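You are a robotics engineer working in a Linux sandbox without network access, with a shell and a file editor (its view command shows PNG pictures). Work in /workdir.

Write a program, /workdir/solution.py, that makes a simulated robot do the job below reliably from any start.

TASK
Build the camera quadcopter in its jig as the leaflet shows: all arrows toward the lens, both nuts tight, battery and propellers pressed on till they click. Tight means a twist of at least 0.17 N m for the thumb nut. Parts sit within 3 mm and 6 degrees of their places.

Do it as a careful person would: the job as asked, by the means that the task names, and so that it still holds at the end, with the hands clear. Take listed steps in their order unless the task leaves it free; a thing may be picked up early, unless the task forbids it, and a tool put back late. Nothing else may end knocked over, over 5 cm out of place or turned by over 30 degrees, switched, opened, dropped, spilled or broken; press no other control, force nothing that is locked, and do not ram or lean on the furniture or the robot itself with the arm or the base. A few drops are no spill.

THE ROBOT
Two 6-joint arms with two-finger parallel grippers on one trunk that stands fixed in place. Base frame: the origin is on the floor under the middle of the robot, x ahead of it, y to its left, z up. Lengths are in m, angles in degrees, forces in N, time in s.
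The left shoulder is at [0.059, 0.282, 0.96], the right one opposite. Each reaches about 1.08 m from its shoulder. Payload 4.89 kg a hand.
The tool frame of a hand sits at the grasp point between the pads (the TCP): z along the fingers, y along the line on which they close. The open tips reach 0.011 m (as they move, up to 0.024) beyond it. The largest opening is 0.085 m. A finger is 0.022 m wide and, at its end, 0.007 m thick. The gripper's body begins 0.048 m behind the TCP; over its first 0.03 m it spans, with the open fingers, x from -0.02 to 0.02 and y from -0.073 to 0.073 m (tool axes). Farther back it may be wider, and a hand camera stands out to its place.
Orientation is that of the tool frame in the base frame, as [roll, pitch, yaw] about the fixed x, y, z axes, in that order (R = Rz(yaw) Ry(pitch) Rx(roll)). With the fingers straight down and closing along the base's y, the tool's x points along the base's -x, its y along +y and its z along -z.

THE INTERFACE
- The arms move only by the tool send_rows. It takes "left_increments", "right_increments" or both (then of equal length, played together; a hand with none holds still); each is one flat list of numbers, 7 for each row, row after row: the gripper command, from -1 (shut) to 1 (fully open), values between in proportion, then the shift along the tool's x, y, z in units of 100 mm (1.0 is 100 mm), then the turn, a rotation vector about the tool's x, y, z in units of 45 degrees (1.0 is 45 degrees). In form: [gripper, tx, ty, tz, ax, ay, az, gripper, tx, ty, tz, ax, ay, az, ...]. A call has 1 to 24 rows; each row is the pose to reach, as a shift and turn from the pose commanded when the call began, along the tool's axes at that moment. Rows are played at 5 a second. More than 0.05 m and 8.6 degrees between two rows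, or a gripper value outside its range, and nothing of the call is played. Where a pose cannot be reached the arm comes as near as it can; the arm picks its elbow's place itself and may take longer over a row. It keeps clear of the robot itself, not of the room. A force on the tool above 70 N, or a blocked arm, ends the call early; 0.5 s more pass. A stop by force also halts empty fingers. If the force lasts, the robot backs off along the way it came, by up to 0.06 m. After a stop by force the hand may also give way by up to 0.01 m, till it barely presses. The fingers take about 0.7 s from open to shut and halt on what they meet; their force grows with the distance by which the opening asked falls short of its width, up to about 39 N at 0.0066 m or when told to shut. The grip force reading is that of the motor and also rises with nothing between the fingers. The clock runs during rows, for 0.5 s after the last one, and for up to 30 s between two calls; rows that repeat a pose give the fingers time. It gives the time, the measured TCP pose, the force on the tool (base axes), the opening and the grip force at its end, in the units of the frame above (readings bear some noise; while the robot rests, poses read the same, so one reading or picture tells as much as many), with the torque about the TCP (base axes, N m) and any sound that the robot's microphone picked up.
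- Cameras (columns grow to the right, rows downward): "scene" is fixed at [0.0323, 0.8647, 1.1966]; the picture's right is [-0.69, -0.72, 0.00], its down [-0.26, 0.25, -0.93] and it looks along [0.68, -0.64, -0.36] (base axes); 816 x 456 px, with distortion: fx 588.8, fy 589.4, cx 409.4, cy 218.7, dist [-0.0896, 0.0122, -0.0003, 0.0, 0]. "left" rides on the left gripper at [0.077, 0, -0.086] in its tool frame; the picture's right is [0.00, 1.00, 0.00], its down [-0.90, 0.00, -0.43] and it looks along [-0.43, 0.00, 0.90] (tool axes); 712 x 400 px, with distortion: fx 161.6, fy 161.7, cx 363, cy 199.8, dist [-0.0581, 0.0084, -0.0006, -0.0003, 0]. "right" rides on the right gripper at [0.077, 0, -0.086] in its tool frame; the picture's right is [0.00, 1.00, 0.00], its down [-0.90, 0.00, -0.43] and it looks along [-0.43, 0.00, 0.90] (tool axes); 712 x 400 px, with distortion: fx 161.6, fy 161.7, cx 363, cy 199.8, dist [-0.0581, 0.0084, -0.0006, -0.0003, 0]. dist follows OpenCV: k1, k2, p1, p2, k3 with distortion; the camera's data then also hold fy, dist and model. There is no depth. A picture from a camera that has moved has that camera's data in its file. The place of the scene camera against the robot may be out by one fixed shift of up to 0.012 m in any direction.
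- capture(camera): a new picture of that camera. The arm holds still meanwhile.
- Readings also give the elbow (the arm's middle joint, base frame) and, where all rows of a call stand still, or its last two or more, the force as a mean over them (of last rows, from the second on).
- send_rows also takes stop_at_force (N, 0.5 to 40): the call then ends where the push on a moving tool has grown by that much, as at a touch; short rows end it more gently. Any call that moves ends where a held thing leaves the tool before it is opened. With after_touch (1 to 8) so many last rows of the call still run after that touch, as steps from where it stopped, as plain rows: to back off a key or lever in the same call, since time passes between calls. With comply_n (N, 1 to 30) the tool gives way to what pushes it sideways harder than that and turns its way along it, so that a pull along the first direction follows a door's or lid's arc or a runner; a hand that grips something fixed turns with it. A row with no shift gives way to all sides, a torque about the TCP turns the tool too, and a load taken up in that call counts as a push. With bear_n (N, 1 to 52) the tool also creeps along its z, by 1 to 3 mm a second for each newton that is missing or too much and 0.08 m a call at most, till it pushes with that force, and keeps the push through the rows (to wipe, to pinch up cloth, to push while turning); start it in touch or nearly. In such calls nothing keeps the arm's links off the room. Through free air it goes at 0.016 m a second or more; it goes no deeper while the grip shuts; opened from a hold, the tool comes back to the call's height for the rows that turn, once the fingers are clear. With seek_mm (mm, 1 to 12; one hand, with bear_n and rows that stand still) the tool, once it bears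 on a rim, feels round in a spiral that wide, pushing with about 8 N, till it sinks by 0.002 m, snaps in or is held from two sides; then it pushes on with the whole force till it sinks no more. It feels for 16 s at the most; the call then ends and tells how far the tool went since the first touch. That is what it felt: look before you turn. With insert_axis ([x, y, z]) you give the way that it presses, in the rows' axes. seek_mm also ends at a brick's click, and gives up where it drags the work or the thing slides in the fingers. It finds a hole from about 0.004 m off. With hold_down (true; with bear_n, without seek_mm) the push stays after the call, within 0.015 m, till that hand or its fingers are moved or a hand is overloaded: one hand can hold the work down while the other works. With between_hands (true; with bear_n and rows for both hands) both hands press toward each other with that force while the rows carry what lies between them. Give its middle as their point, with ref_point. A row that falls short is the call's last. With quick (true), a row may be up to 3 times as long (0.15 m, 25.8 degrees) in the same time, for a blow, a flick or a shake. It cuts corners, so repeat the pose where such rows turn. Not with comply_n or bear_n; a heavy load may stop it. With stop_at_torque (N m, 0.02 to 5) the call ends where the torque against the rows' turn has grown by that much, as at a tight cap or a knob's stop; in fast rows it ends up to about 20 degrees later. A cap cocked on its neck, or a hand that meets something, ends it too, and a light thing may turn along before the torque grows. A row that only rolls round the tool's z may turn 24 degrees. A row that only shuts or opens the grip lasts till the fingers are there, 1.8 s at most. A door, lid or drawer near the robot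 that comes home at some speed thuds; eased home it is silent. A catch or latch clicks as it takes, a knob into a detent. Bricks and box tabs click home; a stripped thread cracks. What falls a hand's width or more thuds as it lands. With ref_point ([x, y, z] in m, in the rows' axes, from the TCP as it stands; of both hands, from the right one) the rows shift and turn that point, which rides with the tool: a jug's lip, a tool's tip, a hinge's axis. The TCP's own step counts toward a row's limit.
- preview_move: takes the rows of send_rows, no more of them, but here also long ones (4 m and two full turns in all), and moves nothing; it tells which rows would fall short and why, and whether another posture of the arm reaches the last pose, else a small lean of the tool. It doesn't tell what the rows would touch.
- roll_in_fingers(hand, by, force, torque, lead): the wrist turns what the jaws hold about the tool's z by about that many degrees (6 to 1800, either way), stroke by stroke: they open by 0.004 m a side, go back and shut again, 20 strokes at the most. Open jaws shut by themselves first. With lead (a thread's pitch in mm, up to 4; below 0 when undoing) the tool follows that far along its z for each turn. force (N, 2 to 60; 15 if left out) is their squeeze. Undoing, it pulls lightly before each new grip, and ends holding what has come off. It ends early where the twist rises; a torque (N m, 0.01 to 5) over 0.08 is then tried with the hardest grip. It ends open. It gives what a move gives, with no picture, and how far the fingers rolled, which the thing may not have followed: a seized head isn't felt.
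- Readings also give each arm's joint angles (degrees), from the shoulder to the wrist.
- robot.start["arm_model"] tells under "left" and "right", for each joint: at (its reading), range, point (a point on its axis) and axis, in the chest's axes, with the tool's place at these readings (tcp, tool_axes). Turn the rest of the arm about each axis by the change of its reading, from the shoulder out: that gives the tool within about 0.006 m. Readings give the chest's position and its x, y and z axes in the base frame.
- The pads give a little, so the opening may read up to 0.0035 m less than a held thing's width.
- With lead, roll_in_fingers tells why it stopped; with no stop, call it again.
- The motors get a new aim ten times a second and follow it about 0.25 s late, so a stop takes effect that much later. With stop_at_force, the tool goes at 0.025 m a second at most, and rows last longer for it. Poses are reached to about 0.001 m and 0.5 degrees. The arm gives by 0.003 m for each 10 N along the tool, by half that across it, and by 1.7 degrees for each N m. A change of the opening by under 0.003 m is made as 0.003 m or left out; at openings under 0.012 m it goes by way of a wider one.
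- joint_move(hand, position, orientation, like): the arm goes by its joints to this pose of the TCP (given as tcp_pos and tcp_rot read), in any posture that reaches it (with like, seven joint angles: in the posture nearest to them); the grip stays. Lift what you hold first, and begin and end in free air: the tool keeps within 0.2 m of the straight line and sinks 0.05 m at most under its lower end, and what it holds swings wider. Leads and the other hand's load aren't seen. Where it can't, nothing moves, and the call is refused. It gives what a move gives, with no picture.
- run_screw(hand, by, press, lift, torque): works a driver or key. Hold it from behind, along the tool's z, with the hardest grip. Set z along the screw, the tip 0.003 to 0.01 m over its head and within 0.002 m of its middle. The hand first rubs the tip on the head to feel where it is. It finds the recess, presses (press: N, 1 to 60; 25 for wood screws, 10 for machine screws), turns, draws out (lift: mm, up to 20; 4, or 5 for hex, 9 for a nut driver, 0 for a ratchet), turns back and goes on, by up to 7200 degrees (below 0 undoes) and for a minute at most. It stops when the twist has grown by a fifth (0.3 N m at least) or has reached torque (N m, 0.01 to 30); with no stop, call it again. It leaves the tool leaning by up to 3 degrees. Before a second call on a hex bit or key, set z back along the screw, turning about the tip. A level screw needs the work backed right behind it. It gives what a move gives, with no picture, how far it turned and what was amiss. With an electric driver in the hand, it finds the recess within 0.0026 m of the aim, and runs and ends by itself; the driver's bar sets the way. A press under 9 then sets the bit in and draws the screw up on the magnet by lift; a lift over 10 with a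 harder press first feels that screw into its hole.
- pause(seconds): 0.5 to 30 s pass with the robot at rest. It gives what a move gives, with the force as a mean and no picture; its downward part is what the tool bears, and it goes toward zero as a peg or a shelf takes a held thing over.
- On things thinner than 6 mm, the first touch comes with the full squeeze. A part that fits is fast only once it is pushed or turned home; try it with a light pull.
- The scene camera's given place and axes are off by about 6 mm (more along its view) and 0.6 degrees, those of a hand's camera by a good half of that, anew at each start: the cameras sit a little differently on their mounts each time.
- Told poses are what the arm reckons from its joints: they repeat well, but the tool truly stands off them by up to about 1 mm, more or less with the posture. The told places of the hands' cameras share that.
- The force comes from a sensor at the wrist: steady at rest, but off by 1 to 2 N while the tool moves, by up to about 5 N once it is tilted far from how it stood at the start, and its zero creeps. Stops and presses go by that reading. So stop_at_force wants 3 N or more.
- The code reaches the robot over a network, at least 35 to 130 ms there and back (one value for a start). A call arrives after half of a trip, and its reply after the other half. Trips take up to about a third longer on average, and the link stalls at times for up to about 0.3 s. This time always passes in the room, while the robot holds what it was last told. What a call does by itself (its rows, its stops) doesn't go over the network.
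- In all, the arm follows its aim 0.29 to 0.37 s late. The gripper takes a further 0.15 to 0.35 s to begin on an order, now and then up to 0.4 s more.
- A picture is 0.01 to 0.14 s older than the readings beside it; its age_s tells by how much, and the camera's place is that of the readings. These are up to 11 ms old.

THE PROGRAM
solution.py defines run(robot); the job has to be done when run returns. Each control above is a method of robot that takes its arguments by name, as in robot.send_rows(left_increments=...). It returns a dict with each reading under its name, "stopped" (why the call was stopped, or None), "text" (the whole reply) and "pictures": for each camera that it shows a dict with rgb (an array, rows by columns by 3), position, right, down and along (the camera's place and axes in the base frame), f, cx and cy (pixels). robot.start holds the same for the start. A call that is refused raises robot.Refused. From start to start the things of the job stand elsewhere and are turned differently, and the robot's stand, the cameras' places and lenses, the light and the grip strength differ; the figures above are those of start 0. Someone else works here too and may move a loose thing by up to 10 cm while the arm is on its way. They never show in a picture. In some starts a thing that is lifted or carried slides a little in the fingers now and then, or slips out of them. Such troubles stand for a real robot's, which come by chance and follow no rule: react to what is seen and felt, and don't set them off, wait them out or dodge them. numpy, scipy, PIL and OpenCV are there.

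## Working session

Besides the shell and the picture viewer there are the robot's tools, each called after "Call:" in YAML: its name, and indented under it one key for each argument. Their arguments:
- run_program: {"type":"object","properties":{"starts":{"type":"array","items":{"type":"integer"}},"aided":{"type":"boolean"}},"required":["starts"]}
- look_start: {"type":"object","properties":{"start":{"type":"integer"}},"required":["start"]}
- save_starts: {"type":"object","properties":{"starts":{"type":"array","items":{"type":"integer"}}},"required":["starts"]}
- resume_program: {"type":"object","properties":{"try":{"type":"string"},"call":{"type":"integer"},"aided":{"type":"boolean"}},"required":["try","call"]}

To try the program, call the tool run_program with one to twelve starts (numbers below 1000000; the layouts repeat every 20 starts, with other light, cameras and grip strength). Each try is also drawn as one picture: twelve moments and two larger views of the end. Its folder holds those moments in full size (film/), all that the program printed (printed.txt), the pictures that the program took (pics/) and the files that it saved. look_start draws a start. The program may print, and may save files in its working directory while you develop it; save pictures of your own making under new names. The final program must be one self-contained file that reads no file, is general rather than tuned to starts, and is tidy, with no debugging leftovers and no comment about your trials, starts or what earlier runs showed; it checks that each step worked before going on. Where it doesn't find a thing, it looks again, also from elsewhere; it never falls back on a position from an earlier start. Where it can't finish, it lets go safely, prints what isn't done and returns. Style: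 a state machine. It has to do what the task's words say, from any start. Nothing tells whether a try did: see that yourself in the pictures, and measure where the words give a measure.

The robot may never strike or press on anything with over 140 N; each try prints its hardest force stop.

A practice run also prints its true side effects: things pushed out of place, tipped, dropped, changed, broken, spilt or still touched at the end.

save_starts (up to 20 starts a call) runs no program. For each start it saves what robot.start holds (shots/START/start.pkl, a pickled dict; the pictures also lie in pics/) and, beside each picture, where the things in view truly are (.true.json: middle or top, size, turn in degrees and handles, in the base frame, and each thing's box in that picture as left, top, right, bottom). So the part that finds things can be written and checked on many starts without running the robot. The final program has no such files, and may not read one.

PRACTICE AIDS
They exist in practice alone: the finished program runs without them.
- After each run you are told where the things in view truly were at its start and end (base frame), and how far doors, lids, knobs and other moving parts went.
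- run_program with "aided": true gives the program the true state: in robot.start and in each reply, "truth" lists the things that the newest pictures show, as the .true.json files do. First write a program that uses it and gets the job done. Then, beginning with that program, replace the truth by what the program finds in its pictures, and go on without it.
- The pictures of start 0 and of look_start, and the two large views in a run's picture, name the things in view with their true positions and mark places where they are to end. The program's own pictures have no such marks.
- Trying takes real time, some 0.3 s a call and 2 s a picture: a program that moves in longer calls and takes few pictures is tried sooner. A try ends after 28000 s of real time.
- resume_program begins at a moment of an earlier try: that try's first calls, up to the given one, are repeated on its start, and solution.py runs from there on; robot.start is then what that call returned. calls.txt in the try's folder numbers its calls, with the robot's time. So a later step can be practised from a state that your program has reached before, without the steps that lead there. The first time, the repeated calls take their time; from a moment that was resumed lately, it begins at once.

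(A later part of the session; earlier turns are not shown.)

Call:
run_program:
  starts: [145,146,147,149,153,154,158,160]

```text
start 145: the program ran to its end; ended at 1573 s after 740 calls; force stops 0; side effects: none; picture: runs/021_start145/film.png
truly, at the start (base frame, m): motor arm middle [0.66, 0.301, 0.762], turned 5.0 degrees; motor arm middle [0.62, 0.401, 0.762], turned -169.0 degrees; motor arm middle [0.708, 0.224, 0.762], turned -3.0 degrees; motor arm middle [0.639, 0.569, 0.762], turned -41.0 degrees; clamp plate middle [0.861, -0.064, 0.765], turned -43.0 degrees; speed controller middle [0.642, 0.014, 0.744], turned 31.0 degrees; flight controller middle [0.788, -0.251, 0.744], turned -140.0 degrees; flight camera middle [0.708, -0.065, 0.751], turned -51.0 degrees; spacer sleeve middle [0.769, -0.31, 0.753], turned -49.0 degrees; spacer sleeve middle [0.704, -0.021, 0.753], turned 162.0 degrees; top deck middle [0.827, -0.171, 0.758], turned -92.0 degrees; green propeller middle [0.943, 0.443, 0.746], turned 8.0 degrees; orange propeller middle [0.769, 0.542, 0.746], turned 35.0 degrees; green propeller middle [0.793, 0.324, 0.754], turned -161.0 degrees; orange propeller middle [0.713, 0.41, 0.746], turned 88.0 degrees; thumb nut middle [0.668, -0.4, 0.747], turned 49.0 degrees
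truly, at the end (base frame, m): motor arm middle [0.828, 0.051, 0.78], turned -46.0 degrees; motor arm middle [0.73, 0.052, 0.78], turned -136.0 degrees; motor arm middle [0.731, 0.149, 0.78], turned 134.0 degrees; motor arm middle [0.829, 0.149, 0.78], turned 45.0 degrees; clamp plate middle [0.767, 0.1, 0.78], turned -91.0 degrees; speed controller middle [0.779, 0.1, 0.776], turned -91.0 degrees; flight controller middle [0.779, 0.1, 0.785], turned -91.0 degrees; flight camera middle [0.708, 0.101, 0.783], turned -91.0 degrees; top deck middle [0.77, 0.101, 0.803], turned -90.0 degrees; green propeller middle [0.856, 0.022, 0.794], turned -43.0 degrees; orange propeller middle [0.701, 0.024, 0.794], turned 43.0 degrees; green propeller middle [0.702, 0.178, 0.794], turned 136.0 degrees; orange propeller middle [0.857, 0.177, 0.794], turned 43.0 degrees; thumb nut middle [0.824, 0.1, 0.807], turned -75.0 degrees; thumb nut middle [0.736, 0.1, 0.808], turned -159.0 degrees; yellow battery middle [0.779, 0.1, 0.812], turned 90.0 degrees
Setback in verify: the motor arm has not gone home on its seat
Setback in set_down: the thumb nut slipped out of the fingers
Setback in take: the thumb nut slipped out of the fingers
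The quadcopter is built.
real 1634 cpu 92 seated 18

start 146: the program ran to its end; ended at 1813 s after 887 calls; force stops 0; side effects: none; picture: runs/021_start146/film.png
truly, at the start (base frame, m): motor arm middle [0.857, 0.037, 0.762], turned 82.0 degrees; motor arm middle [0.67, 0.248, 0.762], turned -13.0 degrees; motor arm middle [0.648, 0.114, 0.762], turned -169.0 degrees; motor arm middle [0.799, 0.451, 0.762], turned 163.0 degrees; clamp plate middle [0.759, -0.344, 0.752], turned -90.0 degrees; speed controller middle [0.653, -0.471, 0.744], turned 136.0 degrees; flight controller middle [0.54, -0.147, 0.744], turned -64.0 degrees; flight camera middle [0.607, -0.032, 0.751], turned 41.0 degrees; spacer sleeve middle [0.504, -0.36, 0.753], turned -78.0 degrees; spacer sleeve middle [0.763, -0.177, 0.757], turned -117.0 degrees; top deck middle [0.76, -0.259, 0.758], turned -84.0 degrees; green propeller middle [0.684, 0.407, 0.746], turned -97.0 degrees; orange propeller middle [0.57, 0.44, 0.746], turned -13.0 degrees; green propeller middle [0.905, 0.287, 0.746], turned -144.0 degrees; orange propeller middle [0.716, 0.186, 0.748], turned 167.0 degrees; thumb nut middle [0.67, -0.495, 0.751], turned 13.0 degrees
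truly, at the end (base frame, m): motor arm middle [0.78, 0.049, 0.78], turned 43.0 degrees; motor arm middle [0.78, -0.048, 0.78], turned -44.0 degrees; motor arm middle [0.681, 0.049, 0.78], turned 135.0 degrees; motor arm middle [0.682, -0.05, 0.78], turned -134.0 degrees; clamp plate middle [0.717, 0.0, 0.78], turned -89.0 degrees; speed controller middle [0.729, 0.0, 0.777], turned -90.0 degrees; flight controller middle [0.729, 0.0, 0.786], turned -90.0 degrees; flight camera middle [0.659, -0.001, 0.79], turned -89.0 degrees; spacer sleeve middle [0.686, 0.0, 0.785], turned -141.0 degrees; top deck middle [0.581, 0.2, 0.745], turned 180.0 degrees; green propeller middle [0.905, 0.287, 0.746], turned -144.0 degrees; orange propeller middle [0.716, 0.186, 0.748], turned 167.0 degrees; thumb nut middle [0.62, -0.161, 0.747], turned 41.0 degrees; thumb nut middle [0.562, -0.061, 0.747], turned -100.0 degrees; yellow battery middle [0.555, -0.453, 0.751], turned -137.0 degrees
Setback in insert: the top deck does not go onto its seat
Setback in insert: the top deck does not go onto its seat
Setback in insert: the top deck does not go onto its seat
Setback in insert: the top deck does not go onto its seat
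Setback in insert: the top deck does not go onto its seat
Setback in insert: the top deck does not go onto its seat
Setback in insert: the top deck does not go onto its seat
Setback in insert: the top deck does not go onto its seat
Setback in insert: the top deck does not go onto its seat
Setback in insert: the top deck does not go onto its seat
Not fitted: top deck, thumb nut, thumb nut, battery, orange propeller, green propeller, orange propeller, green propeller
real 2570 cpu 176 seated 10

start 147: the program ran to its end; ended at 1373 s after 647 calls; force stops 0; side effects: none; picture: runs/021_start147/film.png
truly, at the start (base frame, m): motor arm middle [0.708, 0.069, 0.762], turned -81.0 degrees; motor arm middle [0.739, 0.236, 0.762], turned 4.0 degrees; motor arm middle [0.744, 0.345, 0.762], turned -12.0 degrees; motor arm middle [0.7, 0.457, 0.762], turned -170.0 degrees; clamp plate middle [0.853, -0.405, 0.758], turned -125.0 degrees; speed controller middle [0.794, -0.396, 0.744], turned 90.0 degrees; flight controller middle [0.984, -0.36, 0.744], turned -72.0 degrees; flight camera middle [0.695, -0.141, 0.751], turned 8.0 degrees; spacer sleeve middle [0.644, -0.263, 0.761], turned 86.0 degrees; spacer sleeve middle [0.804, -0.068, 0.759], turned -117.0 degrees; top deck middle [0.851, -0.25, 0.758], turned -103.0 degrees; green propeller middle [1.002, 0.378, 0.746], turned 48.0 degrees; orange propeller middle [0.774, 0.162, 0.746], turned 4.0 degrees; green propeller middle [0.843, 0.165, 0.747], turned -92.0 degrees; orange propeller middle [0.956, 0.12, 0.746], turned 69.0 degrees; thumb nut middle [0.665, -0.029, 0.747], turned -15.0 degrees
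truly, at the end (base frame, m): motor arm middle [0.879, -0.048, 0.78], turned -44.0 degrees; motor arm middle [0.878, 0.049, 0.78], turned 45.0 degrees; motor arm middle [0.781, 0.049, 0.78], turned 135.0 degrees; motor arm middle [0.781, -0.049, 0.78], turned -134.0 degrees; clamp plate middle [0.818, 0.001, 0.78], turned -90.0 degrees; speed controller middle [0.83, 0.001, 0.776], turned -90.0 degrees; flight controller middle [0.83, 0.001, 0.785], turned -90.0 degrees; flight camera middle [0.759, 0.001, 0.783], turned -90.0 degrees; spacer sleeve middle [0.786, 0.0, 0.785], turned 82.0 degrees; spacer sleeve middle [0.874, 0.0, 0.785], turned -119.0 degrees; top deck middle [0.821, 0.001, 0.803], turned -90.0 degrees; green propeller middle [0.908, -0.076, 0.794], turned -43.0 degrees; orange propeller middle [0.753, -0.079, 0.794], turned 44.0 degrees; green propeller middle [0.752, 0.077, 0.794], turned -43.0 degrees; orange propeller middle [0.907, 0.078, 0.794], turned 43.0 degrees; thumb nut middle [0.874, 0.0, 0.807], turned -167.0 degrees
Setback in aim: the motor arm slipped out of the fingers
The quadcopter is built.
real 1419 cpu 87 seated 18

start 149: the program ran to its end; ended at 1289 s after 628 calls; force stops 0; side effects: none; picture: runs/021_start149/film.png
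truly, at the start (base frame, m): motor arm middle [0.466, 0.006, 0.762], turned 95.0 degrees; motor arm middle [0.567, 0.218, 0.762], turned -175.0 degrees; motor arm middle [0.685, 0.39, 0.762], turned 21.0 degrees; motor arm middle [0.553, 0.319, 0.762], turned -4.0 degrees; clamp plate middle [0.711, -0.429, 0.752], turned -30.0 degrees; speed controller middle [0.855, -0.323, 0.744], turned -84.0 degrees; flight controller middle [0.498, -0.206, 0.744], turned -85.0 degrees; flight camera middle [0.612, 0.14, 0.751], turned -155.0 degrees; spacer sleeve middle [0.69, -0.212, 0.757], turned 31.0 degrees; spacer sleeve middle [0.768, -0.133, 0.753], turned -94.0 degrees; top deck middle [0.676, -0.312, 0.758], turned -90.0 degrees; green propeller middle [0.816, 0.271, 0.746], turned 69.0 degrees; orange propeller middle [0.592, 0.026, 0.752], turned 31.0 degrees; green propeller middle [0.743, 0.03, 0.748], turned -121.0 degrees; orange propeller middle [0.467, 0.27, 0.746], turned 179.0 degrees; thumb nut middle [0.552, -0.292, 0.751], turned -27.0 degrees
truly, at the end (base frame, m): motor arm middle [0.582, -0.001, 0.78], turned 134.0 degrees; motor arm middle [0.581, -0.099, 0.78], turned -135.0 degrees; motor arm middle [0.68, -0.002, 0.78], turned 44.0 degrees; motor arm middle [0.68, -0.099, 0.78], turned -44.0 degrees; clamp plate middle [0.618, -0.05, 0.78], turned -90.0 degrees; speed controller middle [0.63, -0.05, 0.776], turned -90.0 degrees; flight controller middle [0.63, -0.05, 0.785], turned -90.0 degrees; flight camera middle [0.559, -0.05, 0.783], turned -90.0 degrees; top deck middle [0.621, -0.05, 0.803], turned -90.0 degrees; green propeller middle [0.554, 0.028, 0.794], turned -45.0 degrees; orange propeller middle [0.552, -0.128, 0.794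], turned 43.0 degrees; green propeller middle [0.709, -0.127, 0.794], turned 139.0 degrees; orange propeller middle [0.709, 0.026, 0.794], turned -138.0 degrees; thumb nut middle [0.586, -0.05, 0.808], turned -112.0 degrees; thumb nut middle [0.674, -0.05, 0.807], turned -141.0 degrees; yellow battery middle [0.63, -0.05, 0.812], turned 90.0 degrees
Setback in take: the battery slipped out of the fingers
The quadcopter is built.
real 1328 cpu 73 seated 18

start 153: the program ran to its end; ended at 1254 s after 566 calls; force stops 0; side effects: none; picture: runs/021_start153/film.png
truly, at the start (base frame, m): motor arm middle [0.574, 0.159, 0.762], turned -51.0 degrees; motor arm middle [0.606, 0.012, 0.762], turned 96.0 degrees; motor arm middle [0.586, 0.247, 0.762], turned -2.0 degrees; motor arm middle [0.597, 0.329, 0.762], turned 6.0 degrees; clamp plate middle [0.789, -0.215, 0.763], turned 123.0 degrees; speed controller middle [0.892, -0.446, 0.744], turned 1.0 degrees; flight controller middle [0.724, -0.494, 0.744], turned 17.0 degrees; flight camera middle [0.614, -0.184, 0.751], turned -21.0 degrees; spacer sleeve middle [0.815, -0.45, 0.753], turned -4.0 degrees; spacer sleeve middle [0.643, -0.482, 0.753], turned 129.0 degrees; top deck middle [0.811, -0.34, 0.758], turned -71.0 degrees; green propeller middle [0.853, 0.032, 0.746], turned 68.0 degrees; orange propeller middle [0.774, 0.366, 0.746], turned -173.0 degrees; green propeller middle [0.592, 0.431, 0.746], turned 42.0 degrees; orange propeller middle [0.837, 0.195, 0.754], turned 139.0 degrees; thumb nut middle [0.668, -0.424, 0.747], turned -76.0 degrees
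truly, at the end (base frame, m): motor arm middle [0.779, -0.002, 0.78], turned 44.0 degrees; motor arm middle [0.681, -0.001, 0.78], turned 135.0 degrees; motor arm middle [0.779, -0.099, 0.78], turned -44.0 degrees; motor arm middle [0.681, -0.099, 0.78], turned -135.0 degrees; clamp plate middle [0.718, -0.05, 0.78], turned -90.0 degrees; speed controller middle [0.73, -0.05, 0.776], turned -90.0 degrees; flight controller middle [0.73, -0.05, 0.785], turned -90.0 degrees; flight camera middle [0.659, -0.05, 0.783], turned -90.0 degrees; spacer sleeve middle [0.686, -0.05, 0.785], turned 7.0 degrees; spacer sleeve middle [0.774, -0.05, 0.785], turned 169.0 degrees; top deck middle [0.721, -0.05, 0.803], turned -90.0 degrees; green propeller middle [0.808, -0.127, 0.794], turned -42.0 degrees; orange propeller middle [0.652, -0.128, 0.794], turned -138.0 degrees; green propeller middle [0.653, 0.028, 0.794], turned -43.0 degrees; orange propeller middle [0.808, 0.027, 0.794], turned -138.0 degrees; thumb nut middle [0.686, -0.05, 0.808], turned -122.0 degrees
The quadcopter is built.
real 1377 cpu 54 seated 18

start 154: the program ran to its end; ended at 1244 s after 569 calls; force stops 0; side effects: none; picture: runs/021_start154/film.png
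truly, at the start (base frame, m): motor arm middle [0.686, 0.114, 0.762], turned 15.0 degrees; motor arm middle [0.642, 0.227, 0.762], turned -178.0 degrees; motor arm middle [0.92, 0.479, 0.762], turned -117.0 degrees; motor arm middle [0.633, 0.338, 0.762], turned -30.0 degrees; clamp plate middle [0.822, -0.126, 0.762], turned 73.0 degrees; speed controller middle [0.636, -0.395, 0.744], turned -121.0 degrees; flight controller middle [0.786, -0.376, 0.744], turned -144.0 degrees; flight camera middle [0.641, 0.044, 0.751], turned 82.0 degrees; spacer sleeve middle [0.623, -0.135, 0.753], turned 117.0 degrees; spacer sleeve middle [0.596, -0.082, 0.753], turned 112.0 degrees; top deck middle [0.851, -0.274, 0.758], turned -88.0 degrees; green propeller middle [0.846, 0.128, 0.746], turned 16.0 degrees; orange propeller middle [0.575, 0.137, 0.746], turned -117.0 degrees; green propeller middle [0.758, 0.3, 0.746], turned 107.0 degrees; orange propeller middle [0.986, 0.32, 0.746], turned -161.0 degrees; thumb nut middle [0.695, -0.353, 0.747], turned 70.0 degrees
truly, at the end (base frame, m): motor arm middle [0.731, 0.05, 0.78], turned 134.0 degrees; motor arm middle [0.73, -0.049, 0.78], turned -135.0 degrees; motor arm middle [0.829, 0.048, 0.78], turned 43.0 degrees; motor arm middle [0.829, -0.048, 0.78], turned -44.0 degrees; clamp plate middle [0.768, 0.0, 0.78], turned -90.0 degrees; speed controller middle [0.78, 0.0, 0.776], turned -90.0 degrees; flight controller middle [0.779, 0.0, 0.785], turned -90.0 degrees; flight camera middle [0.709, 0.001, 0.783], turned -91.0 degrees; spacer sleeve middle [0.735, 0.001, 0.785], turned 103.0 degrees; spacer sleeve middle [0.823, 0.0, 0.785], turned 109.0 degrees; top deck middle [0.77, 0.001, 0.803], turned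 -90.0 degrees; green propeller middle [0.703, 0.079, 0.794], turned -45.0 degrees; orange propeller middle [0.701, -0.078, 0.794], turned -137.0 degrees; green propeller middle [0.858, -0.076, 0.794], turned 137.0 degrees; orange propeller middle [0.859, 0.076, 0.794], turned -139.0 degrees; thumb nut middle [0.824, 0.0, 0.807], turned -48.0 degrees
Setback in insert: the speed controller slipped out of the fingers
The quadcopter is built.
real 1377 cpu 72 seated 18

start 158: the program ran to its end; ended at 1402 s after 630 calls; force stops 0; side effects: none; picture: runs/021_start158/film.png
truly, at the start (base frame, m): motor arm middle [0.787, 0.301, 0.762], turned -83.0 degrees; motor arm middle [1.061, 0.349, 0.762], turned -68.0 degrees; motor arm middle [0.68, 0.239, 0.762], turned 70.0 degrees; motor arm middle [0.734, 0.4, 0.762], turned -3.0 degrees; clamp plate middle [0.908, -0.402, 0.757], turned 92.0 degrees; speed controller middle [0.999, -0.378, 0.744], turned -17.0 degrees; flight controller middle [0.785, -0.357, 0.744], turned -65.0 degrees; flight camera middle [0.713, -0.06, 0.751], turned 67.0 degrees; spacer sleeve middle [0.641, -0.002, 0.753], turned -2.0 degrees; spacer sleeve middle [0.729, -0.31, 0.753], turned 175.0 degrees; top deck middle [0.867, -0.219, 0.758], turned -105.0 degrees; green propeller middle [0.763, 0.459, 0.746], turned -177.0 degrees; orange propeller middle [0.938, 0.539, 0.746], turned -33.0 degrees; green propeller middle [0.977, 0.094, 0.746], turned 120.0 degrees; orange propeller middle [0.979, 0.259, 0.746], turned 108.0 degrees; thumb nut middle [0.659, 0.146, 0.747], turned 94.0 degrees
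truly, at the end (base frame, m): motor arm middle [0.879, 0.098, 0.78], turned 44.0 degrees; motor arm middle [0.78, 0.099, 0.78], turned 136.0 degrees; motor arm middle [0.879, 0.001, 0.78], turned -44.0 degrees; motor arm middle [0.78, 0.0, 0.78], turned -135.0 degrees; clamp plate middle [0.818, 0.05, 0.78], turned -90.0 degrees; speed controller middle [0.83, 0.05, 0.776], turned -90.0 degrees; flight controller middle [0.83, 0.05, 0.785], turned -90.0 degrees; flight camera middle [0.759, 0.05, 0.783], turned -90.0 degrees; top deck middle [0.82, 0.05, 0.803], turned -90.0 degrees; green propeller middle [0.908, -0.027, 0.794], turned 138.0 degrees; orange propeller middle [0.752, -0.028, 0.794], turned 43.0 degrees; green propeller middle [0.751, 0.127, 0.794], turned 137.0 degrees; orange propeller middle [0.908, 0.126, 0.794], turned -138.0 degrees; thumb nut middle [0.874, 0.05, 0.808], turned 13.0 degrees; thumb nut middle [0.786, 0.05, 0.807], turned -19.0 degrees; yellow battery middle [0.829, 0.05, 0.812], turned 90.0 degrees
Setback in aim: the clamp plate slipped out of the fingers
Setback in take: the fingers did not close on the green propeller as they should
The quadcopter is built.
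real 1528 cpu 68 seated 18

start 160: the program ran to its end; ended at 1292 s after 579 calls; force stops 0; side effects: none; picture: runs/021_start160/film.png
truly, at the start (base frame, m): motor arm middle [0.564, 0.206, 0.762], turned -89.0 degrees; motor arm middle [0.672, 0.632, 0.762], turned -78.0 degrees; motor arm middle [0.699, 0.506, 0.762], turned 14.0 degrees; motor arm middle [1.008, 0.491, 0.762], turned -77.0 degrees; clamp plate middle [0.726, -0.008, 0.757], turned -165.0 degrees; speed controller middle [0.817, -0.247, 0.744], turned -168.0 degrees; flight controller middle [0.724, -0.244, 0.744], turned -64.0 degrees; flight camera middle [0.638, 0.113, 0.751], turned 145.0 degrees; spacer sleeve middle [0.7, -0.238, 0.762], turned -23.0 degrees; spacer sleeve middle [0.94, -0.287, 0.753], turned -16.0 degrees; top deck middle [0.843, -0.102, 0.758], turned -78.0 degrees; green propeller middle [0.697, 0.338, 0.746], turned 8.0 degrees; orange propeller middle [0.625, 0.228, 0.746], turned -104.0 degrees; green propeller middle [0.799, 0.241, 0.752], turned -143.0 degrees; orange propeller middle [0.639, 0.378, 0.746], turned 2.0 degrees; thumb nut middle [0.614, 0.017, 0.747], turned -61.0 degrees
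truly, at the end (base frame, m): motor arm middle [0.73, 0.102, 0.78], turned -136.0 degrees; motor arm middle [0.829, 0.2, 0.78], turned 45.0 degrees; motor arm middle [0.83, 0.102, 0.78], turned -44.0 degrees; motor arm middle [0.731, 0.199, 0.78], turned 135.0 degrees; clamp plate middle [0.768, 0.15, 0.78], turned -90.0 degrees; speed controller middle [0.781, 0.151, 0.776], turned -90.0 degrees; flight controller middle [0.78, 0.151, 0.785], turned -90.0 degrees; flight camera middle [0.709, 0.15, 0.783], turned -90.0 degrees; top deck middle [0.771, 0.15, 0.803], turned -90.0 degrees; green propeller middle [0.702, 0.228, 0.794], turned -43.0 degrees; orange propeller middle [0.701, 0.074, 0.794], turned -139.0 degrees; green propeller middle [0.858, 0.073, 0.794], turned 138.0 degrees; orange propeller middle [0.858, 0.228, 0.794], turned 43.0 degrees; thumb nut middle [0.824, 0.15, 0.808], turned -118.0 degrees; thumb nut middle [0.736, 0.15, 0.807], turned -98.0 degrees; yellow battery middle [0.78, 0.15, 0.812], turned -90.0 degrees
The quadcopter is built.
real 1317 cpu 56 seated 18
```

```bash
cd /workdir; python dev/sum.py 021 | cut -c1-1500; grep -n "choose flight camera" runs/021_start146/log.txt
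```

```text
021_start145 t=1570 calls=739 79:spacer sl:relay | 122:motor arm:slide [-0.58  0.04  1.13 -0.    2.2  -0.  ] px2.2 | 126:motor arm:first+2.6>+2.5 | 126:motor arm:seek+3>+1(3.2) | 133:motor arm:verify[-2.5, -1.6, 0.2, 1.4, -0.6, -3.0, 0.43, 0.25, 0.43] | 133:motor arm:!!motor arm has not gone home on its seat | 139:motor arm:remeas motor q0.41 d0 | 157:motor arm:examined motor arm [826.8   49.17 780.42] 0.99 0.38 5 | 167:motor arm:verify[-1.8, -1.6, -0.9, 2.7, -0.3, -2.4, 0.37, 0.21, 0.37] | 236:clamp pla:seek+33>-0(0.4) | 380:top deck:seek+8>+4(1.6) | 380:top deck:first+4.1>+4.1 | 380:top deck:seek+4>+4(1.7) | 380:top deck:first+4.0>+4.0 | 391:top deck:slide [ 0.03  0.02  3.65  0.   -0.08  0.03] px2.4 | 407:thumb nut:relay | 412:thumb nut:!!thumb nut slipped out of fingers | 424:thumb nut:examined thumb nut [ 806.41 -224.06  747.04] 178.1 0.79 5 | 438:thumb nut:relay | 485:thumb nut:tilts [178. 105.  13.  60.] | 495:thumb nut:tilts [180. 100.  60.  20.] | 495:thumb nut:relay | 500:thumb nut:slide [-1.43 -0.01  2.73  0.    2.72  0.  ] px0.8 | 505:thumb nut:examined thumb nut [607.86 -19.25 751.67] 89.52 0.83 5 | 515:thumb nut:tilts [90. 60. 17. 15.] | 526:thumb nut:tilts [89. 60. 16. 15.] | 526:thumb nut:relay | 526:thumb nut:!!thumb nut slipped out of fingers | 542:thumb nut:examined thumb nut [588.95 -17.81 746.65] 0.0 0.76 5 | 612:orange pr:remeas orange q0.06 d10 | 627:orange pr:examined orange propeller [699.54 477.87 746.15] 0.0 0.74 5 | 646:orange pr:slide [-0.66 -0.42 
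021_start146 t=1795 calls=878 found 18 minq 0.44 | 93::examined flight controller [ 539.26 -146.51  743.61] 0.0 0.6 | 105::examined thumb nut [ 669.11 -494.07  749.65] 45.88 0.51 5 | 168:motor arm:holdq0.29 | 224:clamp pla:seek+33>-0(0.2) | 234:thumb nut:tilts [46.  0. 31. 15.] | 240:thumb nut:tilts [46.  0. 31. 15.] | 240:thumb nut:relay | 240:thumb nut:holdq0.31 | 250:thumb nut:examined thumb nut [ 618.89 -160.25  745.96] 0.0 0.62 5 | 286:flight ca:remeas flight q0.49 d1 | 295:flight ca:slide [-0.07 -0.01  2.75 -0.   -0.69  0.  ] px1.8 | 316:thumb nut:relay | 358:spacer sl:slide [-0.36  0.06 -1.23 -0.   -3.65  0.  ] px1.2 | 388:spacer sl:seek+40>+9(1.4) | 388:spacer sl:first+8.8>+8.8 | 388:spacer sl:seek+9>+8(2.6) | 388:spacer sl:first+8.3>+8.3 | 401:spacer sl:seek+29>+9(1.2) | 401:spacer sl:first+9.1>+9.0 | 401:spacer sl:seek+9>+0(1.6) | 429:top deck:first+7.1>+6.9 | 429:top deck:seek+7>+5(1.0) | 429:top deck:first+5.1>+5.1 | 436:top deck:slide [-0.11  0.18 -0.26 -0.01  2.12  0.42] px1.2 | 440:top deck:first+6.6>+6.9 | 440:top deck:seek+7>+5(2.3) | 440:top deck:first+5.2>+5.4 | 440:top deck:!!top deck does not go onto its seat | 460:top deck:examined top deck [7.2148e+02 6.3000e-01 8.0679e+02] 4.54 0. | 488:top deck:first+6.6>+6.8 | 488:top deck:seek+7>+5(0.7) | 488:top deck:first+5.5>+5.6 | 500:top deck:seek+13>+5(0.4) | 500:top deck:first+5.2>+5.1 | 500:top deck:seek+5>+4(0.1) | 500:top deck:first+3.9>+4.0 | 500:top deck:!!top deck does not go onto its seat | 521:top dec
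021_start147 t=1368 calls=644 83::examined motor arm [702.04 289.15 762.15] 0.0 0.62 5 | 93::examined green propeller [843.08 166.3  748.43] 94.73 0.59 5 | 108:spacer sl:relay | 198:motor arm:!!motor arm slipped out of fingers | 210:motor arm:examined motor arm [745.74 309.32 762.15] 0.0 0.7 5 | 229:motor arm:slide [-0.2  -0.07  0.26  0.    1.16  0.06] px0.9 | 259:clamp pla:seek+34>+1(1.6) | 400:top deck:first+3.3>+0.9 | 453:thumb nut:relay | 596:green pro:tilts [95. 40.  6. 50.] | 602:green pro:tilts [95. 40.  7. 50.] | 602:green pro:relay | 612:green pro:examined green propeller [666.34 141.62 746.65] 0.0 0.67 5
021_start149 t=1286 calls=627 72::examined thumb nut [ 551.85 -292.58  749.53] 44.48 0.65 5 | 87:orange pr:relay | 151:green pro:tilts [15.  0. 15.  0.] | 151:green pro:relay | 156:green pro:slide [-0.68  0.39 -1.1  -0.02 -2.13  0.52] px1.9 | 222:clamp pla:seek+33>-0(0.6) | 308:spacer sl:slide [-1.1   0.05 -0.51 -0.01 -0.75  0.  ] px1.6 | 312:spacer sl:seek+39>-1(1.0) | 339:spacer sl:seek+29>+0(1.0) | 364:top deck:first+2.8>+0.7 | 385:thumb nut:slide [-0.14  0.01  2.7  -0.    0.71  0.  ] px1.8 | 412:thumb nut:tilts [44.  0. 30. 15.] | 418:thumb nut:tilts [46.  0. 32. 15.] | 418:thumb nut:relay | 428:thumb nut:examined thumb nut [ 539.48 -210.11  746.07] 0.0 0.66 5 | 479:battery f:!!battery slipped out of fingers | 495:battery f:examined battery [ 450.25 -404.96  750.42] 0.0 0.47 5 | 623:green pro:PRESS
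021_start153 t=1249 calls=563 130:green pro:relay | 184:clamp pla:tilts [15.  0. 15.  0.] | 193:clamp pla:tilts [16.  0. 16.  0.] | 311:spacer sl:seek+29>+0(0.6) | 334:top deck:first+3.2>+3.2 | 334:top deck:seek+3>+1(2.1) | 359:thumb nut:first+10.2>+6.0 | 379:thumb nut:remeas thumb q0.0 d0 | 393:thumb nut:examined thumb nut [ 741.52 -430.5   746.46] 0.0 0.73 5 | 416:thumb nut:first+9.7>+5.8
021_start154 t=1239 calls=566 85::examined flight camera [609.34 -36.84 749.95] 0.0 0.69 5 | 207:clamp pla:seek+33>+0(1.0) | 226:speed con:slide [ 0.51  0.    4.3   0.   -0.65 -0.04] px3.6 | 230:speed con:first+1.8>+1.6 | 230:speed con:!!speed controller slipped out of fingers | 246:speed con:examined speed controller [781.16  -1.44 775.25] 0.63 0.78 5 | 323:spacer sl:seek+39>+0(2.0) | 346:spacer sl:seek+40>+0(2.4) | 427:thumb nut:first+11.4>+6.3 | 552:green pro:slide [-0.45  0.24 -1.61  0.04 -0.41  0.55] px1.6
021_start158 t=1397 calls=627 86:flight ca:relay | 196:clamp pla:!!clamp plate slipped out of fingers | 208:clamp pla:examined clamp plate [ 901.8  -332.42  760.73] 16.54 0.78 5 | 218:clamp pla:tilts [17.  0. 17.  0.] | 218:clamp pla:remeas thumb q0.81 d9 | 224:clamp pla:tilts [17.  0. 17.  0.] | 302:flight co:first+2.4>+2.5 | 302:flight co:seek+3>+2(2.5) | 302:flight co:first+2.4>+2.4 | 309:flight co:slide [ 0.29 -0.02  1.84  0.    0.51  0.01] px1.7 | 336:spacer sl:seek+39>-0(2.2) | 362:spacer sl:seek+39>+0(1.1) | 385:top deck:first+4.0>+1.1 | 434:thumb nut:tilts [20.  0. 20.  0.] | 434:thumb nut:remeas thumb q0.72 d5 | 492:battery f:PRESS | 528:green pro:!!fingers did not close on green propeller as they should | 534:green pro:remeas green q0.16 d14 | 546:green pro:examined green propeller [832.03 458.95 746.12] 0.0 0.7 5 | 613:green pro:slide [-0.01 -0.02 -1.07 -0.01  0.36  0.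  ] px0.8
021_start160 t=1289 calls=577 83:green pro:relay | 99:clamp pla:relay | 283:spacer sl:relay | 436:thumb nut:first+10.3>+5.8
213:choose flight camera fit right 2.46 0 [ 0.61 -0.03  0.75] [0.66 0.   0.81] tilts [0. 0. 0. 0.]
218:choose flight camera fit right 0.46 0 [ 0.61 -0.03  0.75] [0.66 0.   0.81] tilts [0. 0. 0. 0.]
```

```bash
cd /workdir; sed -n 190,300p runs/021_start146/log.txt | cut -c1-230
```

```text
remeasure speed controller 2 [0.66, 0.51, 0.55, 0.51] [ 0.95 -0.19  0.    0.   -0.   -0.1 ] 0.0
grounded 0.0
== choose t=418 call=267 cpu=68
choose speed controller fit right 0.57 0 [ 0.65 -0.47  0.74] [0.73 0.   0.79] tilts [0. 0. 0. 0.]
== take t=418 call=267 cpu=68
down [ 0.11 -0.21 -0.21  0.28 -0.28 -0.24] [-0.3  0.9  0.2]
shut 40.3 40.2 [-0.6  0.4  0.5] 42.9
hold [-0.28  0.04 -0.08  0.    0.    0.09] sight [-0.72  0.03  0.08  0.02  0.54  0.08] 0.59
== aim t=425 call=272 cpu=68
lag [ 1.11 -0.09  1.72] [0.1  0.3  0.09] [-0.4 -0.1 -0.4]
lag [1.01 0.01 1.52] [ 0.4  -0.1  -0.42] [-0.5  0.6  0. ]
slide [ 0.02  0.03  0.02 -0.01  0.34  0.05] px 0.1 [0.8  0.66 0.65 0.65 0.64 0.34 0.66 0.52 0.44]
seat [-0.56  0.03 -0.07 -0.   -0.    0.07] 0.58
== insert t=433 call=278 cpu=69
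   > 280 send_rows {'stop_at_force': 4} stopped in row 20 (right hand): F
felt [ 0.39  0.47  0.35 -0.1   0.   -0.15] [-0.2  0.1  1.4]
== release t=440 call=280 cpu=69
== verify t=443 call=282 cpu=69
seat [-0.08  0.29 -0.13 -0.    0.   -0.18] 0.6
verify [ 0.25  0.4  -0.   -0.02  0.01 -0.02] 0.82 snug 0.82 free 0.83
== record t=446 call=286 cpu=69
== choose t=446 call=286 cpu=69
CHECKPOINT 286 seated 6
choose flight camera fit right 2.46 0 [ 0.61 -0.03  0.75] [0.66 0.   0.81] tilts [0. 0. 0. 0.]
== inspect t=446 call=286 cpu=69
remeasure flight camera 2 [0.49, 0.3, 0.33, 0.3] [ 0.29 -1.15 -0.   -0.    0.   -0.21] 0.0
grounded -0.0
== choose t=454 call=290 cpu=70
choose flight camera fit right 0.46 0 [ 0.61 -0.03  0.75] [0.66 0.   0.81] tilts [0. 0. 0. 0.]
== take t=454 call=290 cpu=70
down [ 0.67  0.44 -0.23  0.27 -0.17 -0.01] [0.3 0.5 0.5]
shut 20.2 19.6 [0.1 0.4 0.3] 42.6
hold [-0.2   0.01 -0.07  0.    0.   -0.02] sight [-0.66  0.08  0.24  0.01  2.55 -0.02] 0.41
== aim t=461 call=295 cpu=70
slide [-0.07 -0.01  2.75 -0.   -0.69  0.  ] px 1.77 [0.48 0.41 0.42 0.39 0.41 0.41 0.34 0.37 0.36]
seat [-0.43 -0.19  0.08 -0.    0.    0.02] 0.64
== insert t=468 call=299 cpu=71
felt [-0.36 -0.    1.4   0.1   0.01 -0.  ] [-1.5  0.   3.2]
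== release t=473 call=301 cpu=71
lag [-0.3 -0.3  2.2] [ 0.3 -0.3 -0. ] [-0.8  0.3  0.5]
lag [-0.3 -0.3  2.2] [ 0.3 -0.3 -0. ] [-0.5  0.3  0.4]
== verify t=477 call=305 cpu=71
seat [-0.12  0.01 -0.02 -0.    0.    0.05] 0.66
verify [ 0.34  0.24  0.02 -0.03  0.08 -0.05] 0.53 snug 0.53 free 0.54
== record t=481 call=309 cpu=71
== choose t=481 call=309 cpu=71
CHECKPOINT 309 seated 7
choose thumb nut relay left 2.87 0 [ 0.53 -0.15  0.76] [ 0.56 -0.06  0.77] tilts [1. 0. 1. 0.]
== inspect t=481 call=309 cpu=71
lag [-1.5  1.   0.7] [-0.07  0.07 -0.11] [-0.1  0.4 -0.3]
lag [-1.7  0.8  1. ] [-0.    0.   -0.11] [ 0.   0.6 -0.2]
remeasure thumb nut 2 [0.82] [-2.16  0.3  -0.73  0.33  6.77  0.95] 6.32
grounded -0.83
remeasure flight controller 2 [0.77, 0.72, 0.69, 0.75] [ 0.53 -0.29  0.   -0.   -0.    0.76] 0.0
grounded 0.0
== choose t=493 call=316 cpu=72
choose thumb nut relay left 1.06 0 [ 0.53 -0.15  0.76] [ 0.56 -0.06  0.77] tilts [6. 0. 6. 0.]
== take t=493 call=316 cpu=72
down [-0.08 -0.   -0.61 -0.1   0.1  -0.3 ] [0.2 0.2 0.6]
shut 24.1 24.6 [0.2 0.3 1. ] 42.9
hold [ 0.24  0.18  0.1  -0.16 -0.73  0.04] sight [ 0.22  0.22  0.08 -0.17 -2.09  0.03] 0.77
== set_down t=500 call=321 cpu=72
slide [-1.8  -0.01  1.86  0.    0.21 -0.  ] px 0.58 [0.88 0.75 0.76 0.75 0.76 0.76 0.65 0.67 0.67]
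   > 324 send_rows {'stop_at_force': 3.5} stopped in row 13 (left hand): F
set [ 0.46 -0.27  1.37  0.12  0.09  0.06] [0.4 0.1 1. ]
== choose t=508 call=326 cpu=73
CHECKPOINT 326 seated 7
choose flight controller fit right 2.49 0 [ 0.54 -0.15  0.74] [0.73 0.   0.8 ] tilts [0. 0. 0. 0.]
== inspect t=508 call=326 cpu=73
lag [ 1.49 -0.17  1.11] [ 0.13 -0.27  0.07] [-0.6  0.2  0.3]
remeasure flight controller 2 [0.71, 0.58, 0.61, 0.58] [-0.57  0.1  -0.    0.    0.   -0.68] 0.0
grounded -0.0
== choose t=519 call=332 cpu=73
choose flight controller fit right 0.49 0 [ 0.54 -0.15  0.74] [0.73 0.   0.8 ] tilts [0. 0. 0. 0.]
== take t=519 call=332 cpu=73
down [ 0.38  0.69 -0.11 -0.13  0.05  0.21] [ 0.2  0.6 -0.1]
shut 40.3 40.2 [-0.1  1.   0.1] 43.3
hold [-0.16  0.04 -0.05 -0.    0.    0.26] sight [-0.11  0.06 -0.37 -0.01  0.16  0.33] 0.66
== aim t=526 call=337 cpu=73
slide [-0.1   0.01  0.2  -0.01  0.6   0.04] px 0.18 [0.8  0.66 0.65 0.66 0.65 0.16 0.67 0.66 0.34]
seat [ 0.37  0.58  0.03 -0.    0.   -0.14] 0.66
== insert t=531 call=341 cpu=74
   > 343 send_rows {'stop_at_force': 4} stopped in row 14 (right hand): F
felt [-0.08 -0.08  0.32  0.1  -0.   -0.11] [-0.3  1.2  1.2]
== release t=537 call=343 cpu=74
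== verify t=539 call=345 cpu=74
seat [ 0.57  0.55 -0.07 -0.    0.   -0.36] 0.59
verify [-0.09  0.35  0.08 -0.04 -0.01 -0.06] 0.7 snug 0.7 free 0.7
== record t=542 call=349 cpu=74
== choose t=542 call=349 cpu=74
CHECKPOINT 349 seated 8
choose spacer sleeve fit right 2.01 0 [ 0.5  -0.36  0.75] [ 0.77 -0.    0.81] tilts [0. 0. 0. 0.]
== inspect t=542 call=349 cpu=74
remeasure spacer sleeve 2 [0.71] [ 0.22 -0.74  0.   -0.    0.    1.13] 0.0
grounded 0.0
== choose t=548 call=353 cpu=74
choose spacer sleeve fit right 0.01 0 [ 0.5  -0.36  0.75] [ 0.77 -0.    0.81] tilts [0. 0. 0. 0.]
== take t=548 call=353 cpu=75
down [-0.22  1.08 -0.61 -0.19  0.06  0.21] [0.1 0.9 0. ]
shut 13.0 12.7 [-0.1  0.8  0. ] 42.4
hold [-0.04 -0.01 -0.01  0.    0.    0.  ] sight [ 0.13 -0.04  0.82  0.01  4.31  0.  ] 0.44
== aim t=555 call=358 cpu=75
lag [ 1.48  0.1  -1.81] [-0.31 -0.01 -0.2 ] [ 0.1  0.8 -0.5]
lag [ 1.48  0.3  -1.81] [-0.31 -0.01 -0.2 ] [ 0.   0.6 -0.3]
slide [-0.36  0.06 -1.23 -0.   -3.65  0.  ] px 1.23 [0.83 0.67 0.13 0.69 0.67 0.42 0.67 0.65 0.1 ]
seat [ 0.18  0.5   0.03 -0.    0.   -0.24] 0.63
== insert t=562 call=364 cpu=75
   > 367 send_rows {'stop_at_force': 4} stopped in row 9 (right hand): F
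felt [ 0.21  0.07  1.1  -0.04 -0.17 -0.16] [-0.6  0.4  0.9]
== release t=572 call=367 cpu=75
== verify t=574 call=369 cpu=75
```

View /workdir/runs/021_start146/film.png

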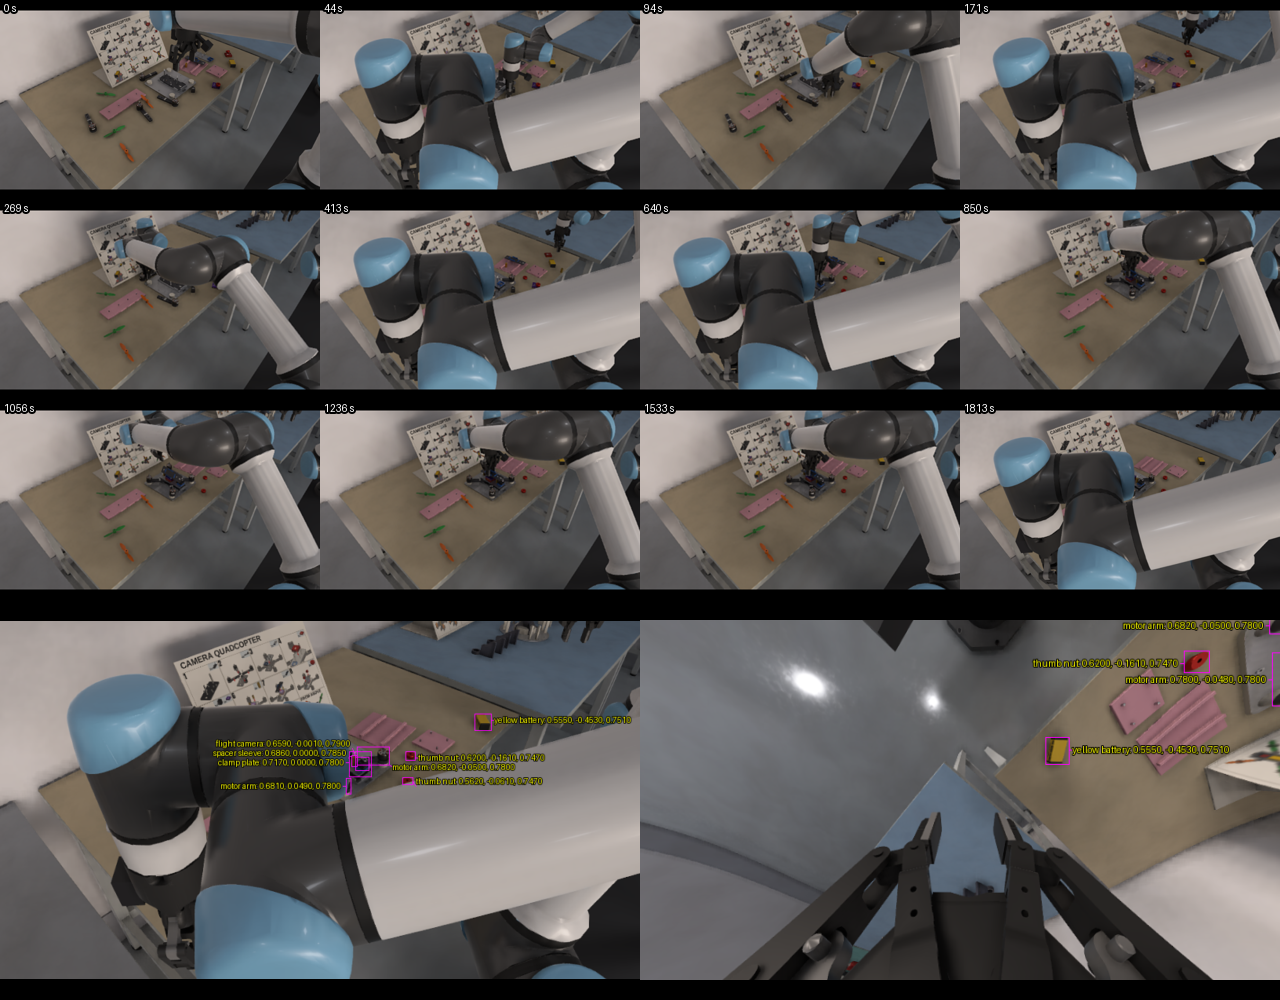

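```bash
cd /workdir; sed -n 300,385p runs/021_start146/log.txt | cut -c1-250; cat dev/shown.py
```

```text
== verify t=574 call=369 cpu=75
seat [ 0.96  1.27 -0.09 -0.    0.    0.16] 0.57
verify [-0.61 -0.61 -0.09 -0.03 -0.11 -0.  ] 0.5 snug 0.5 free 0.55
== record t=578 call=373 cpu=76
== choose t=578 call=373 cpu=76
CHECKPOINT 373 seated 9
choose spacer sleeve fit right 2.95 0 [ 0.76 -0.18  0.76] [0.69 0.   0.81] tilts [1. 0. 1. 0.]
== inspect t=578 call=373 cpu=76
remeasure spacer sleeve 3 [0.68] [ 0.1  -0.39 -0.35 -0.87 -1.57 -0.84] 0.89
grounded -0.32
== choose t=584 call=379 cpu=76
choose spacer sleeve fit right 0.85 0 [ 0.76 -0.18  0.76] [0.69 0.   0.81] tilts [1. 0. 1. 0.]
== take t=584 call=379 cpu=76
down [-0.61  0.01 -0.2   0.09 -0.11  0.15] [-0.5  0.1  0.2]
shut 13.0 12.7 [-0.2  0.   0.1] 42.7
hold [ 0.07 -0.03  0.02  0.   -0.   -0.  ] sight [ 0.39 -0.03 -0.24  0.    0.45 -0.  ] 0.68
== aim t=592 call=384 cpu=77
slide [-0.46  0.01  1.18  0.    0.36 -0.  ] px 0.37 [0.93 0.79 0.36 0.73 0.76 0.38 0.77 0.78 0.78]
seat [ 1.21  0.52  0.01 -0.    0.   -0.  ] 0.56
== insert t=596 call=388 cpu=77
   > 390 send_rows {'stop_at_force': 4} stopped in row 7 (right hand): F
felt [-1.800e-01 -1.900e-01  3.996e+01 -1.000e-01  3.000e-02  1.100e-01] [-0.3 -0.6  0.6]
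   > 391 send_rows {'bear_n': 8, 'seek_mm': 3} the right tool went since the first touch: [-0.0005, -0.0011, -0.0206] | stopped in row 3 (right hand): it sank and bears again, or is held from two sides; the commanded pose is now the measured one
sought [-0.68 -1.19  8.76  0.4   0.33  0.11] [-0.7 -0.7  1.4]
   > 392 send_rows {'stop_at_force': 4} stopped in row 4 (right hand): F
first [-0.58 -1.19  8.76  0.4   0.33  0.11] [-0.3 -0.4  1.1]
   > 393 send_rows {'stop_at_force': 7} stopped in row 7 (right hand): F
felt [-0.48 -1.19  8.76  0.4   0.33  0.11] [-0.5 -0.5  1.6]
   > 394 send_rows {'bear_n': 8, 'seek_mm': 3} the right tool went since the first touch: [-0.0009, -0.0012, -0.0004] | stopped in row 3 (right hand): it sank and bears again, or is held from two sides; the commanded pose is now the measured one
sought [-1.18 -2.29  8.36  1.    0.03  0.11] [-0.1  2.1  0.6]
   > 395 send_rows {'stop_at_force': 4} stopped in row 4 (right hand): F
first [-0.98 -2.19  8.26  1.    0.03  0.11] [0.1 0.6 1.1]
   > 396 send_rows {'stop_at_force': 7} stopped in row 7 (right hand): F
felt [-1.28 -2.19  8.26  1.    0.03  0.11] [0.3 0.8 1.3]
== aim t=622 call=397 cpu=77
slide [-0.43  0.01  1.1  -0.    0.11  0.  ] px 0.34 [0.91 0.77 0.37 0.72 0.72 0.38 0.74 0.75 0.76]
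seat [-0.91 -0.28 -0.02  0.   -0.    0.05] 0.49
== insert t=626 call=401 cpu=78
   > 403 send_rows {'stop_at_force': 4} stopped in row 14 (right hand): F
felt [-0.05 -0.1  29.48 -0.   -0.07  0.05] [ 0.  -1.2  0.3]
   > 404 send_rows {'bear_n': 8, 'seek_mm': 3} the right tool went since the first touch: [0.0009, -0.0009, -0.0202] | stopped in row 3 (right hand): it sank and bears again, or is held from two sides; the commanded pose is now the measured one
sought [ 0.95 -0.8   9.18  0.2  -0.07 -0.35] [-0.2 -0.5  1.7]
   > 405 send_rows {'stop_at_force': 4} stopped in row 4 (right hand): F
first [ 1.05 -0.7   9.08  0.2  -0.07 -0.35] [ 0.1 -0.2  1.6]
   > 406 send_rows {'stop_at_force': 7} stopped in row 7 (right hand): F
felt [ 1.05 -0.6   8.98  0.2  -0.07 -0.35] [ 0.  -0.6  1.8]
   > 407 send_rows {'bear_n': 8, 'seek_mm': 3} the right tool went since the first touch: [0.0003, -0.0004, -0.0081] | stopped in row 3 (right hand): it sank and bears again, or is held from two sides; the commanded pose is now the measured one
sought [ 1.25 -1.    0.28  0.2  -0.17 -0.85] [-0.5  0.   2.3]
   > 408 send_rows {'stop_at_force': 4} stopped in row 3 (right hand): F
felt [ 1.25 -1.    0.28  0.2  -0.17 -0.85] [0.4 0.  1.2]
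== release t=649 call=408 cpu=78
== verify t=651 call=410 cpu=78
seat [-0.57 -0.21  0.08  0.    0.    0.08] 0.45
verify [ 0.38 -0.5   0.09  0.16  0.02  0.  ] 0.48 snug 0.48 free 0.48
== record t=655 call=414 cpu=78
== choose t=655 call=414 cpu=78
CHECKPOINT 414 seated 10
choose top deck fit right 2.12 0 [ 0.76 -0.26  0.76] [0.73 0.   0.82] tilts [1. 0. 1. 0.]
== inspect t=655 call=414 cpu=78
remeasure top deck 3 [0.65] [ 0.07 -0.34 -0.01  0.37  0.29 -0.17] 0.84
grounded 0.13
== choose t=661 call=420 cpu=78
choose top deck fit right 0.09 0 [ 0.76 -0.26  0.76] [0.73 0.   0.82] tilts [1. 0. 1. 0.]
== take t=661 call=420 cpu=78
down [-0.18  0.21  0.23  0.02  0.04  0.1 ] [-0.4  0.3  0. ]
shut 37.1 36.6 [0.  0.1 0.1] 43.0
hold [ 0.14  0.06  0.01 -0.    0.02  0.18] sight [ 0.24  0.06  0.08 -0.02  0.11  0.19] 0.67
== aim t=669 call=425 cpu=78
slide [-0.06  0.04  0.18 -0.01 -0.06 -0.01] px 0.1 [0.73 0.61 0.61 0.6  0.61 0.6  0.6  0.47 0.44]
seat [-0.34 -0.   -0.01  0.    0.   -0.05] 0.49
== insert t=673 call=429 cpu=79
   > 431 send_rows {'stop_at_force': 4} stopped in row 12 (right hand): F
first [-0.41  0.    7.09  0.3   0.18 -0.13] [ 0.5 -0.2  1.3]
   > 432 send_rows {'stop_at_force': 7} stopped in row 9 (right hand): F
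felt [ 0.89  0.3   6.89 -0.1   0.18 -0.13] [-0.5 -0.3  1.2]
   > 433 send_rows {'bear_n': 8, 'seek_mm': 3} the right tool went since the first touch: [0.0, -0.001, -0.0016]
sought [ 0.79 -0.6   5.19  0.49  0.39  2.27] [0.8 9.6 7.4]
   > 434 send_rows {'stop_at_force': 4} stopped in row 3 (right hand): F
first [ 0.79 -0.1   5.09  0.49  0.49  2.07] [0.7 1.7 0.6]
   > 435 send_rows {'stop_at_force': 7} stopped in row 7 (right hand): F
felt [ 0.89 -0.1   5.09  0.49  0.49  2.07] [0.7 1.4 0.9]
== aim t=702 call=436 cpu=79
slide [-0.11  0.18 -0.26 -0.01  2.12  0.42] px 1.21 [0.72 0.6  0.47 0.59 0.59 0.57 0.59 0.47 0.46]
seat [-0.48  0.07 -0.09 -0.   -0.    0.15] 0.46
== insert t=705 call=440 cpu=80
   > 442 send_rows {'stop_at_force': 4} stopped in row 12 (right hand): F
"""shown.py run [tag words] : overlays recorded by show()"""
import sys; sys.path[:0]=['/workdir/dev']
from common import *
from types import SimpleNamespace as NS
d=glob.glob(f'/workdir/runs/{sys.argv[1]}*/')[0]; R=pickle.load(open(d+'log.pkl','rb')); S=pickle.load(open(d+'shown.pkl','rb'))
words=[w for w in sys.argv[2:] if not w[0].isdigit()]; rng=[w for w in sys.argv[2:] if w[0].isdigit()]
S=[s for s in S if all(any(x in str(s[1]) for x in w.split('|')) for w in words)]
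if rng: a,b=map(int,rng[0].split('-')); S=[s for s in S if a<=s[0]<=b]
ims=[]
for n,tag,px,nr,off,w in S[:24]:
    if not len(px): continue
    v=NS(rgb=R[n]['rgb'],size=np.array([712,400])); k=max(1.5,min(6,450/(np.ptp(px,axis=0).max()+24)))
    im=overlay(v,[NS(pixels=px,normal=nr,offset=off,weight=w)],k); ImageDraw.Draw(im).text((2,2),f'{n} {tag}',fill='yellow'); ims.append(im)
cols=4 if len(ims)<=12 else 6
sheet(ims,cols=cols,cell=(1800//cols,1500//cols)); print(len(S))
```

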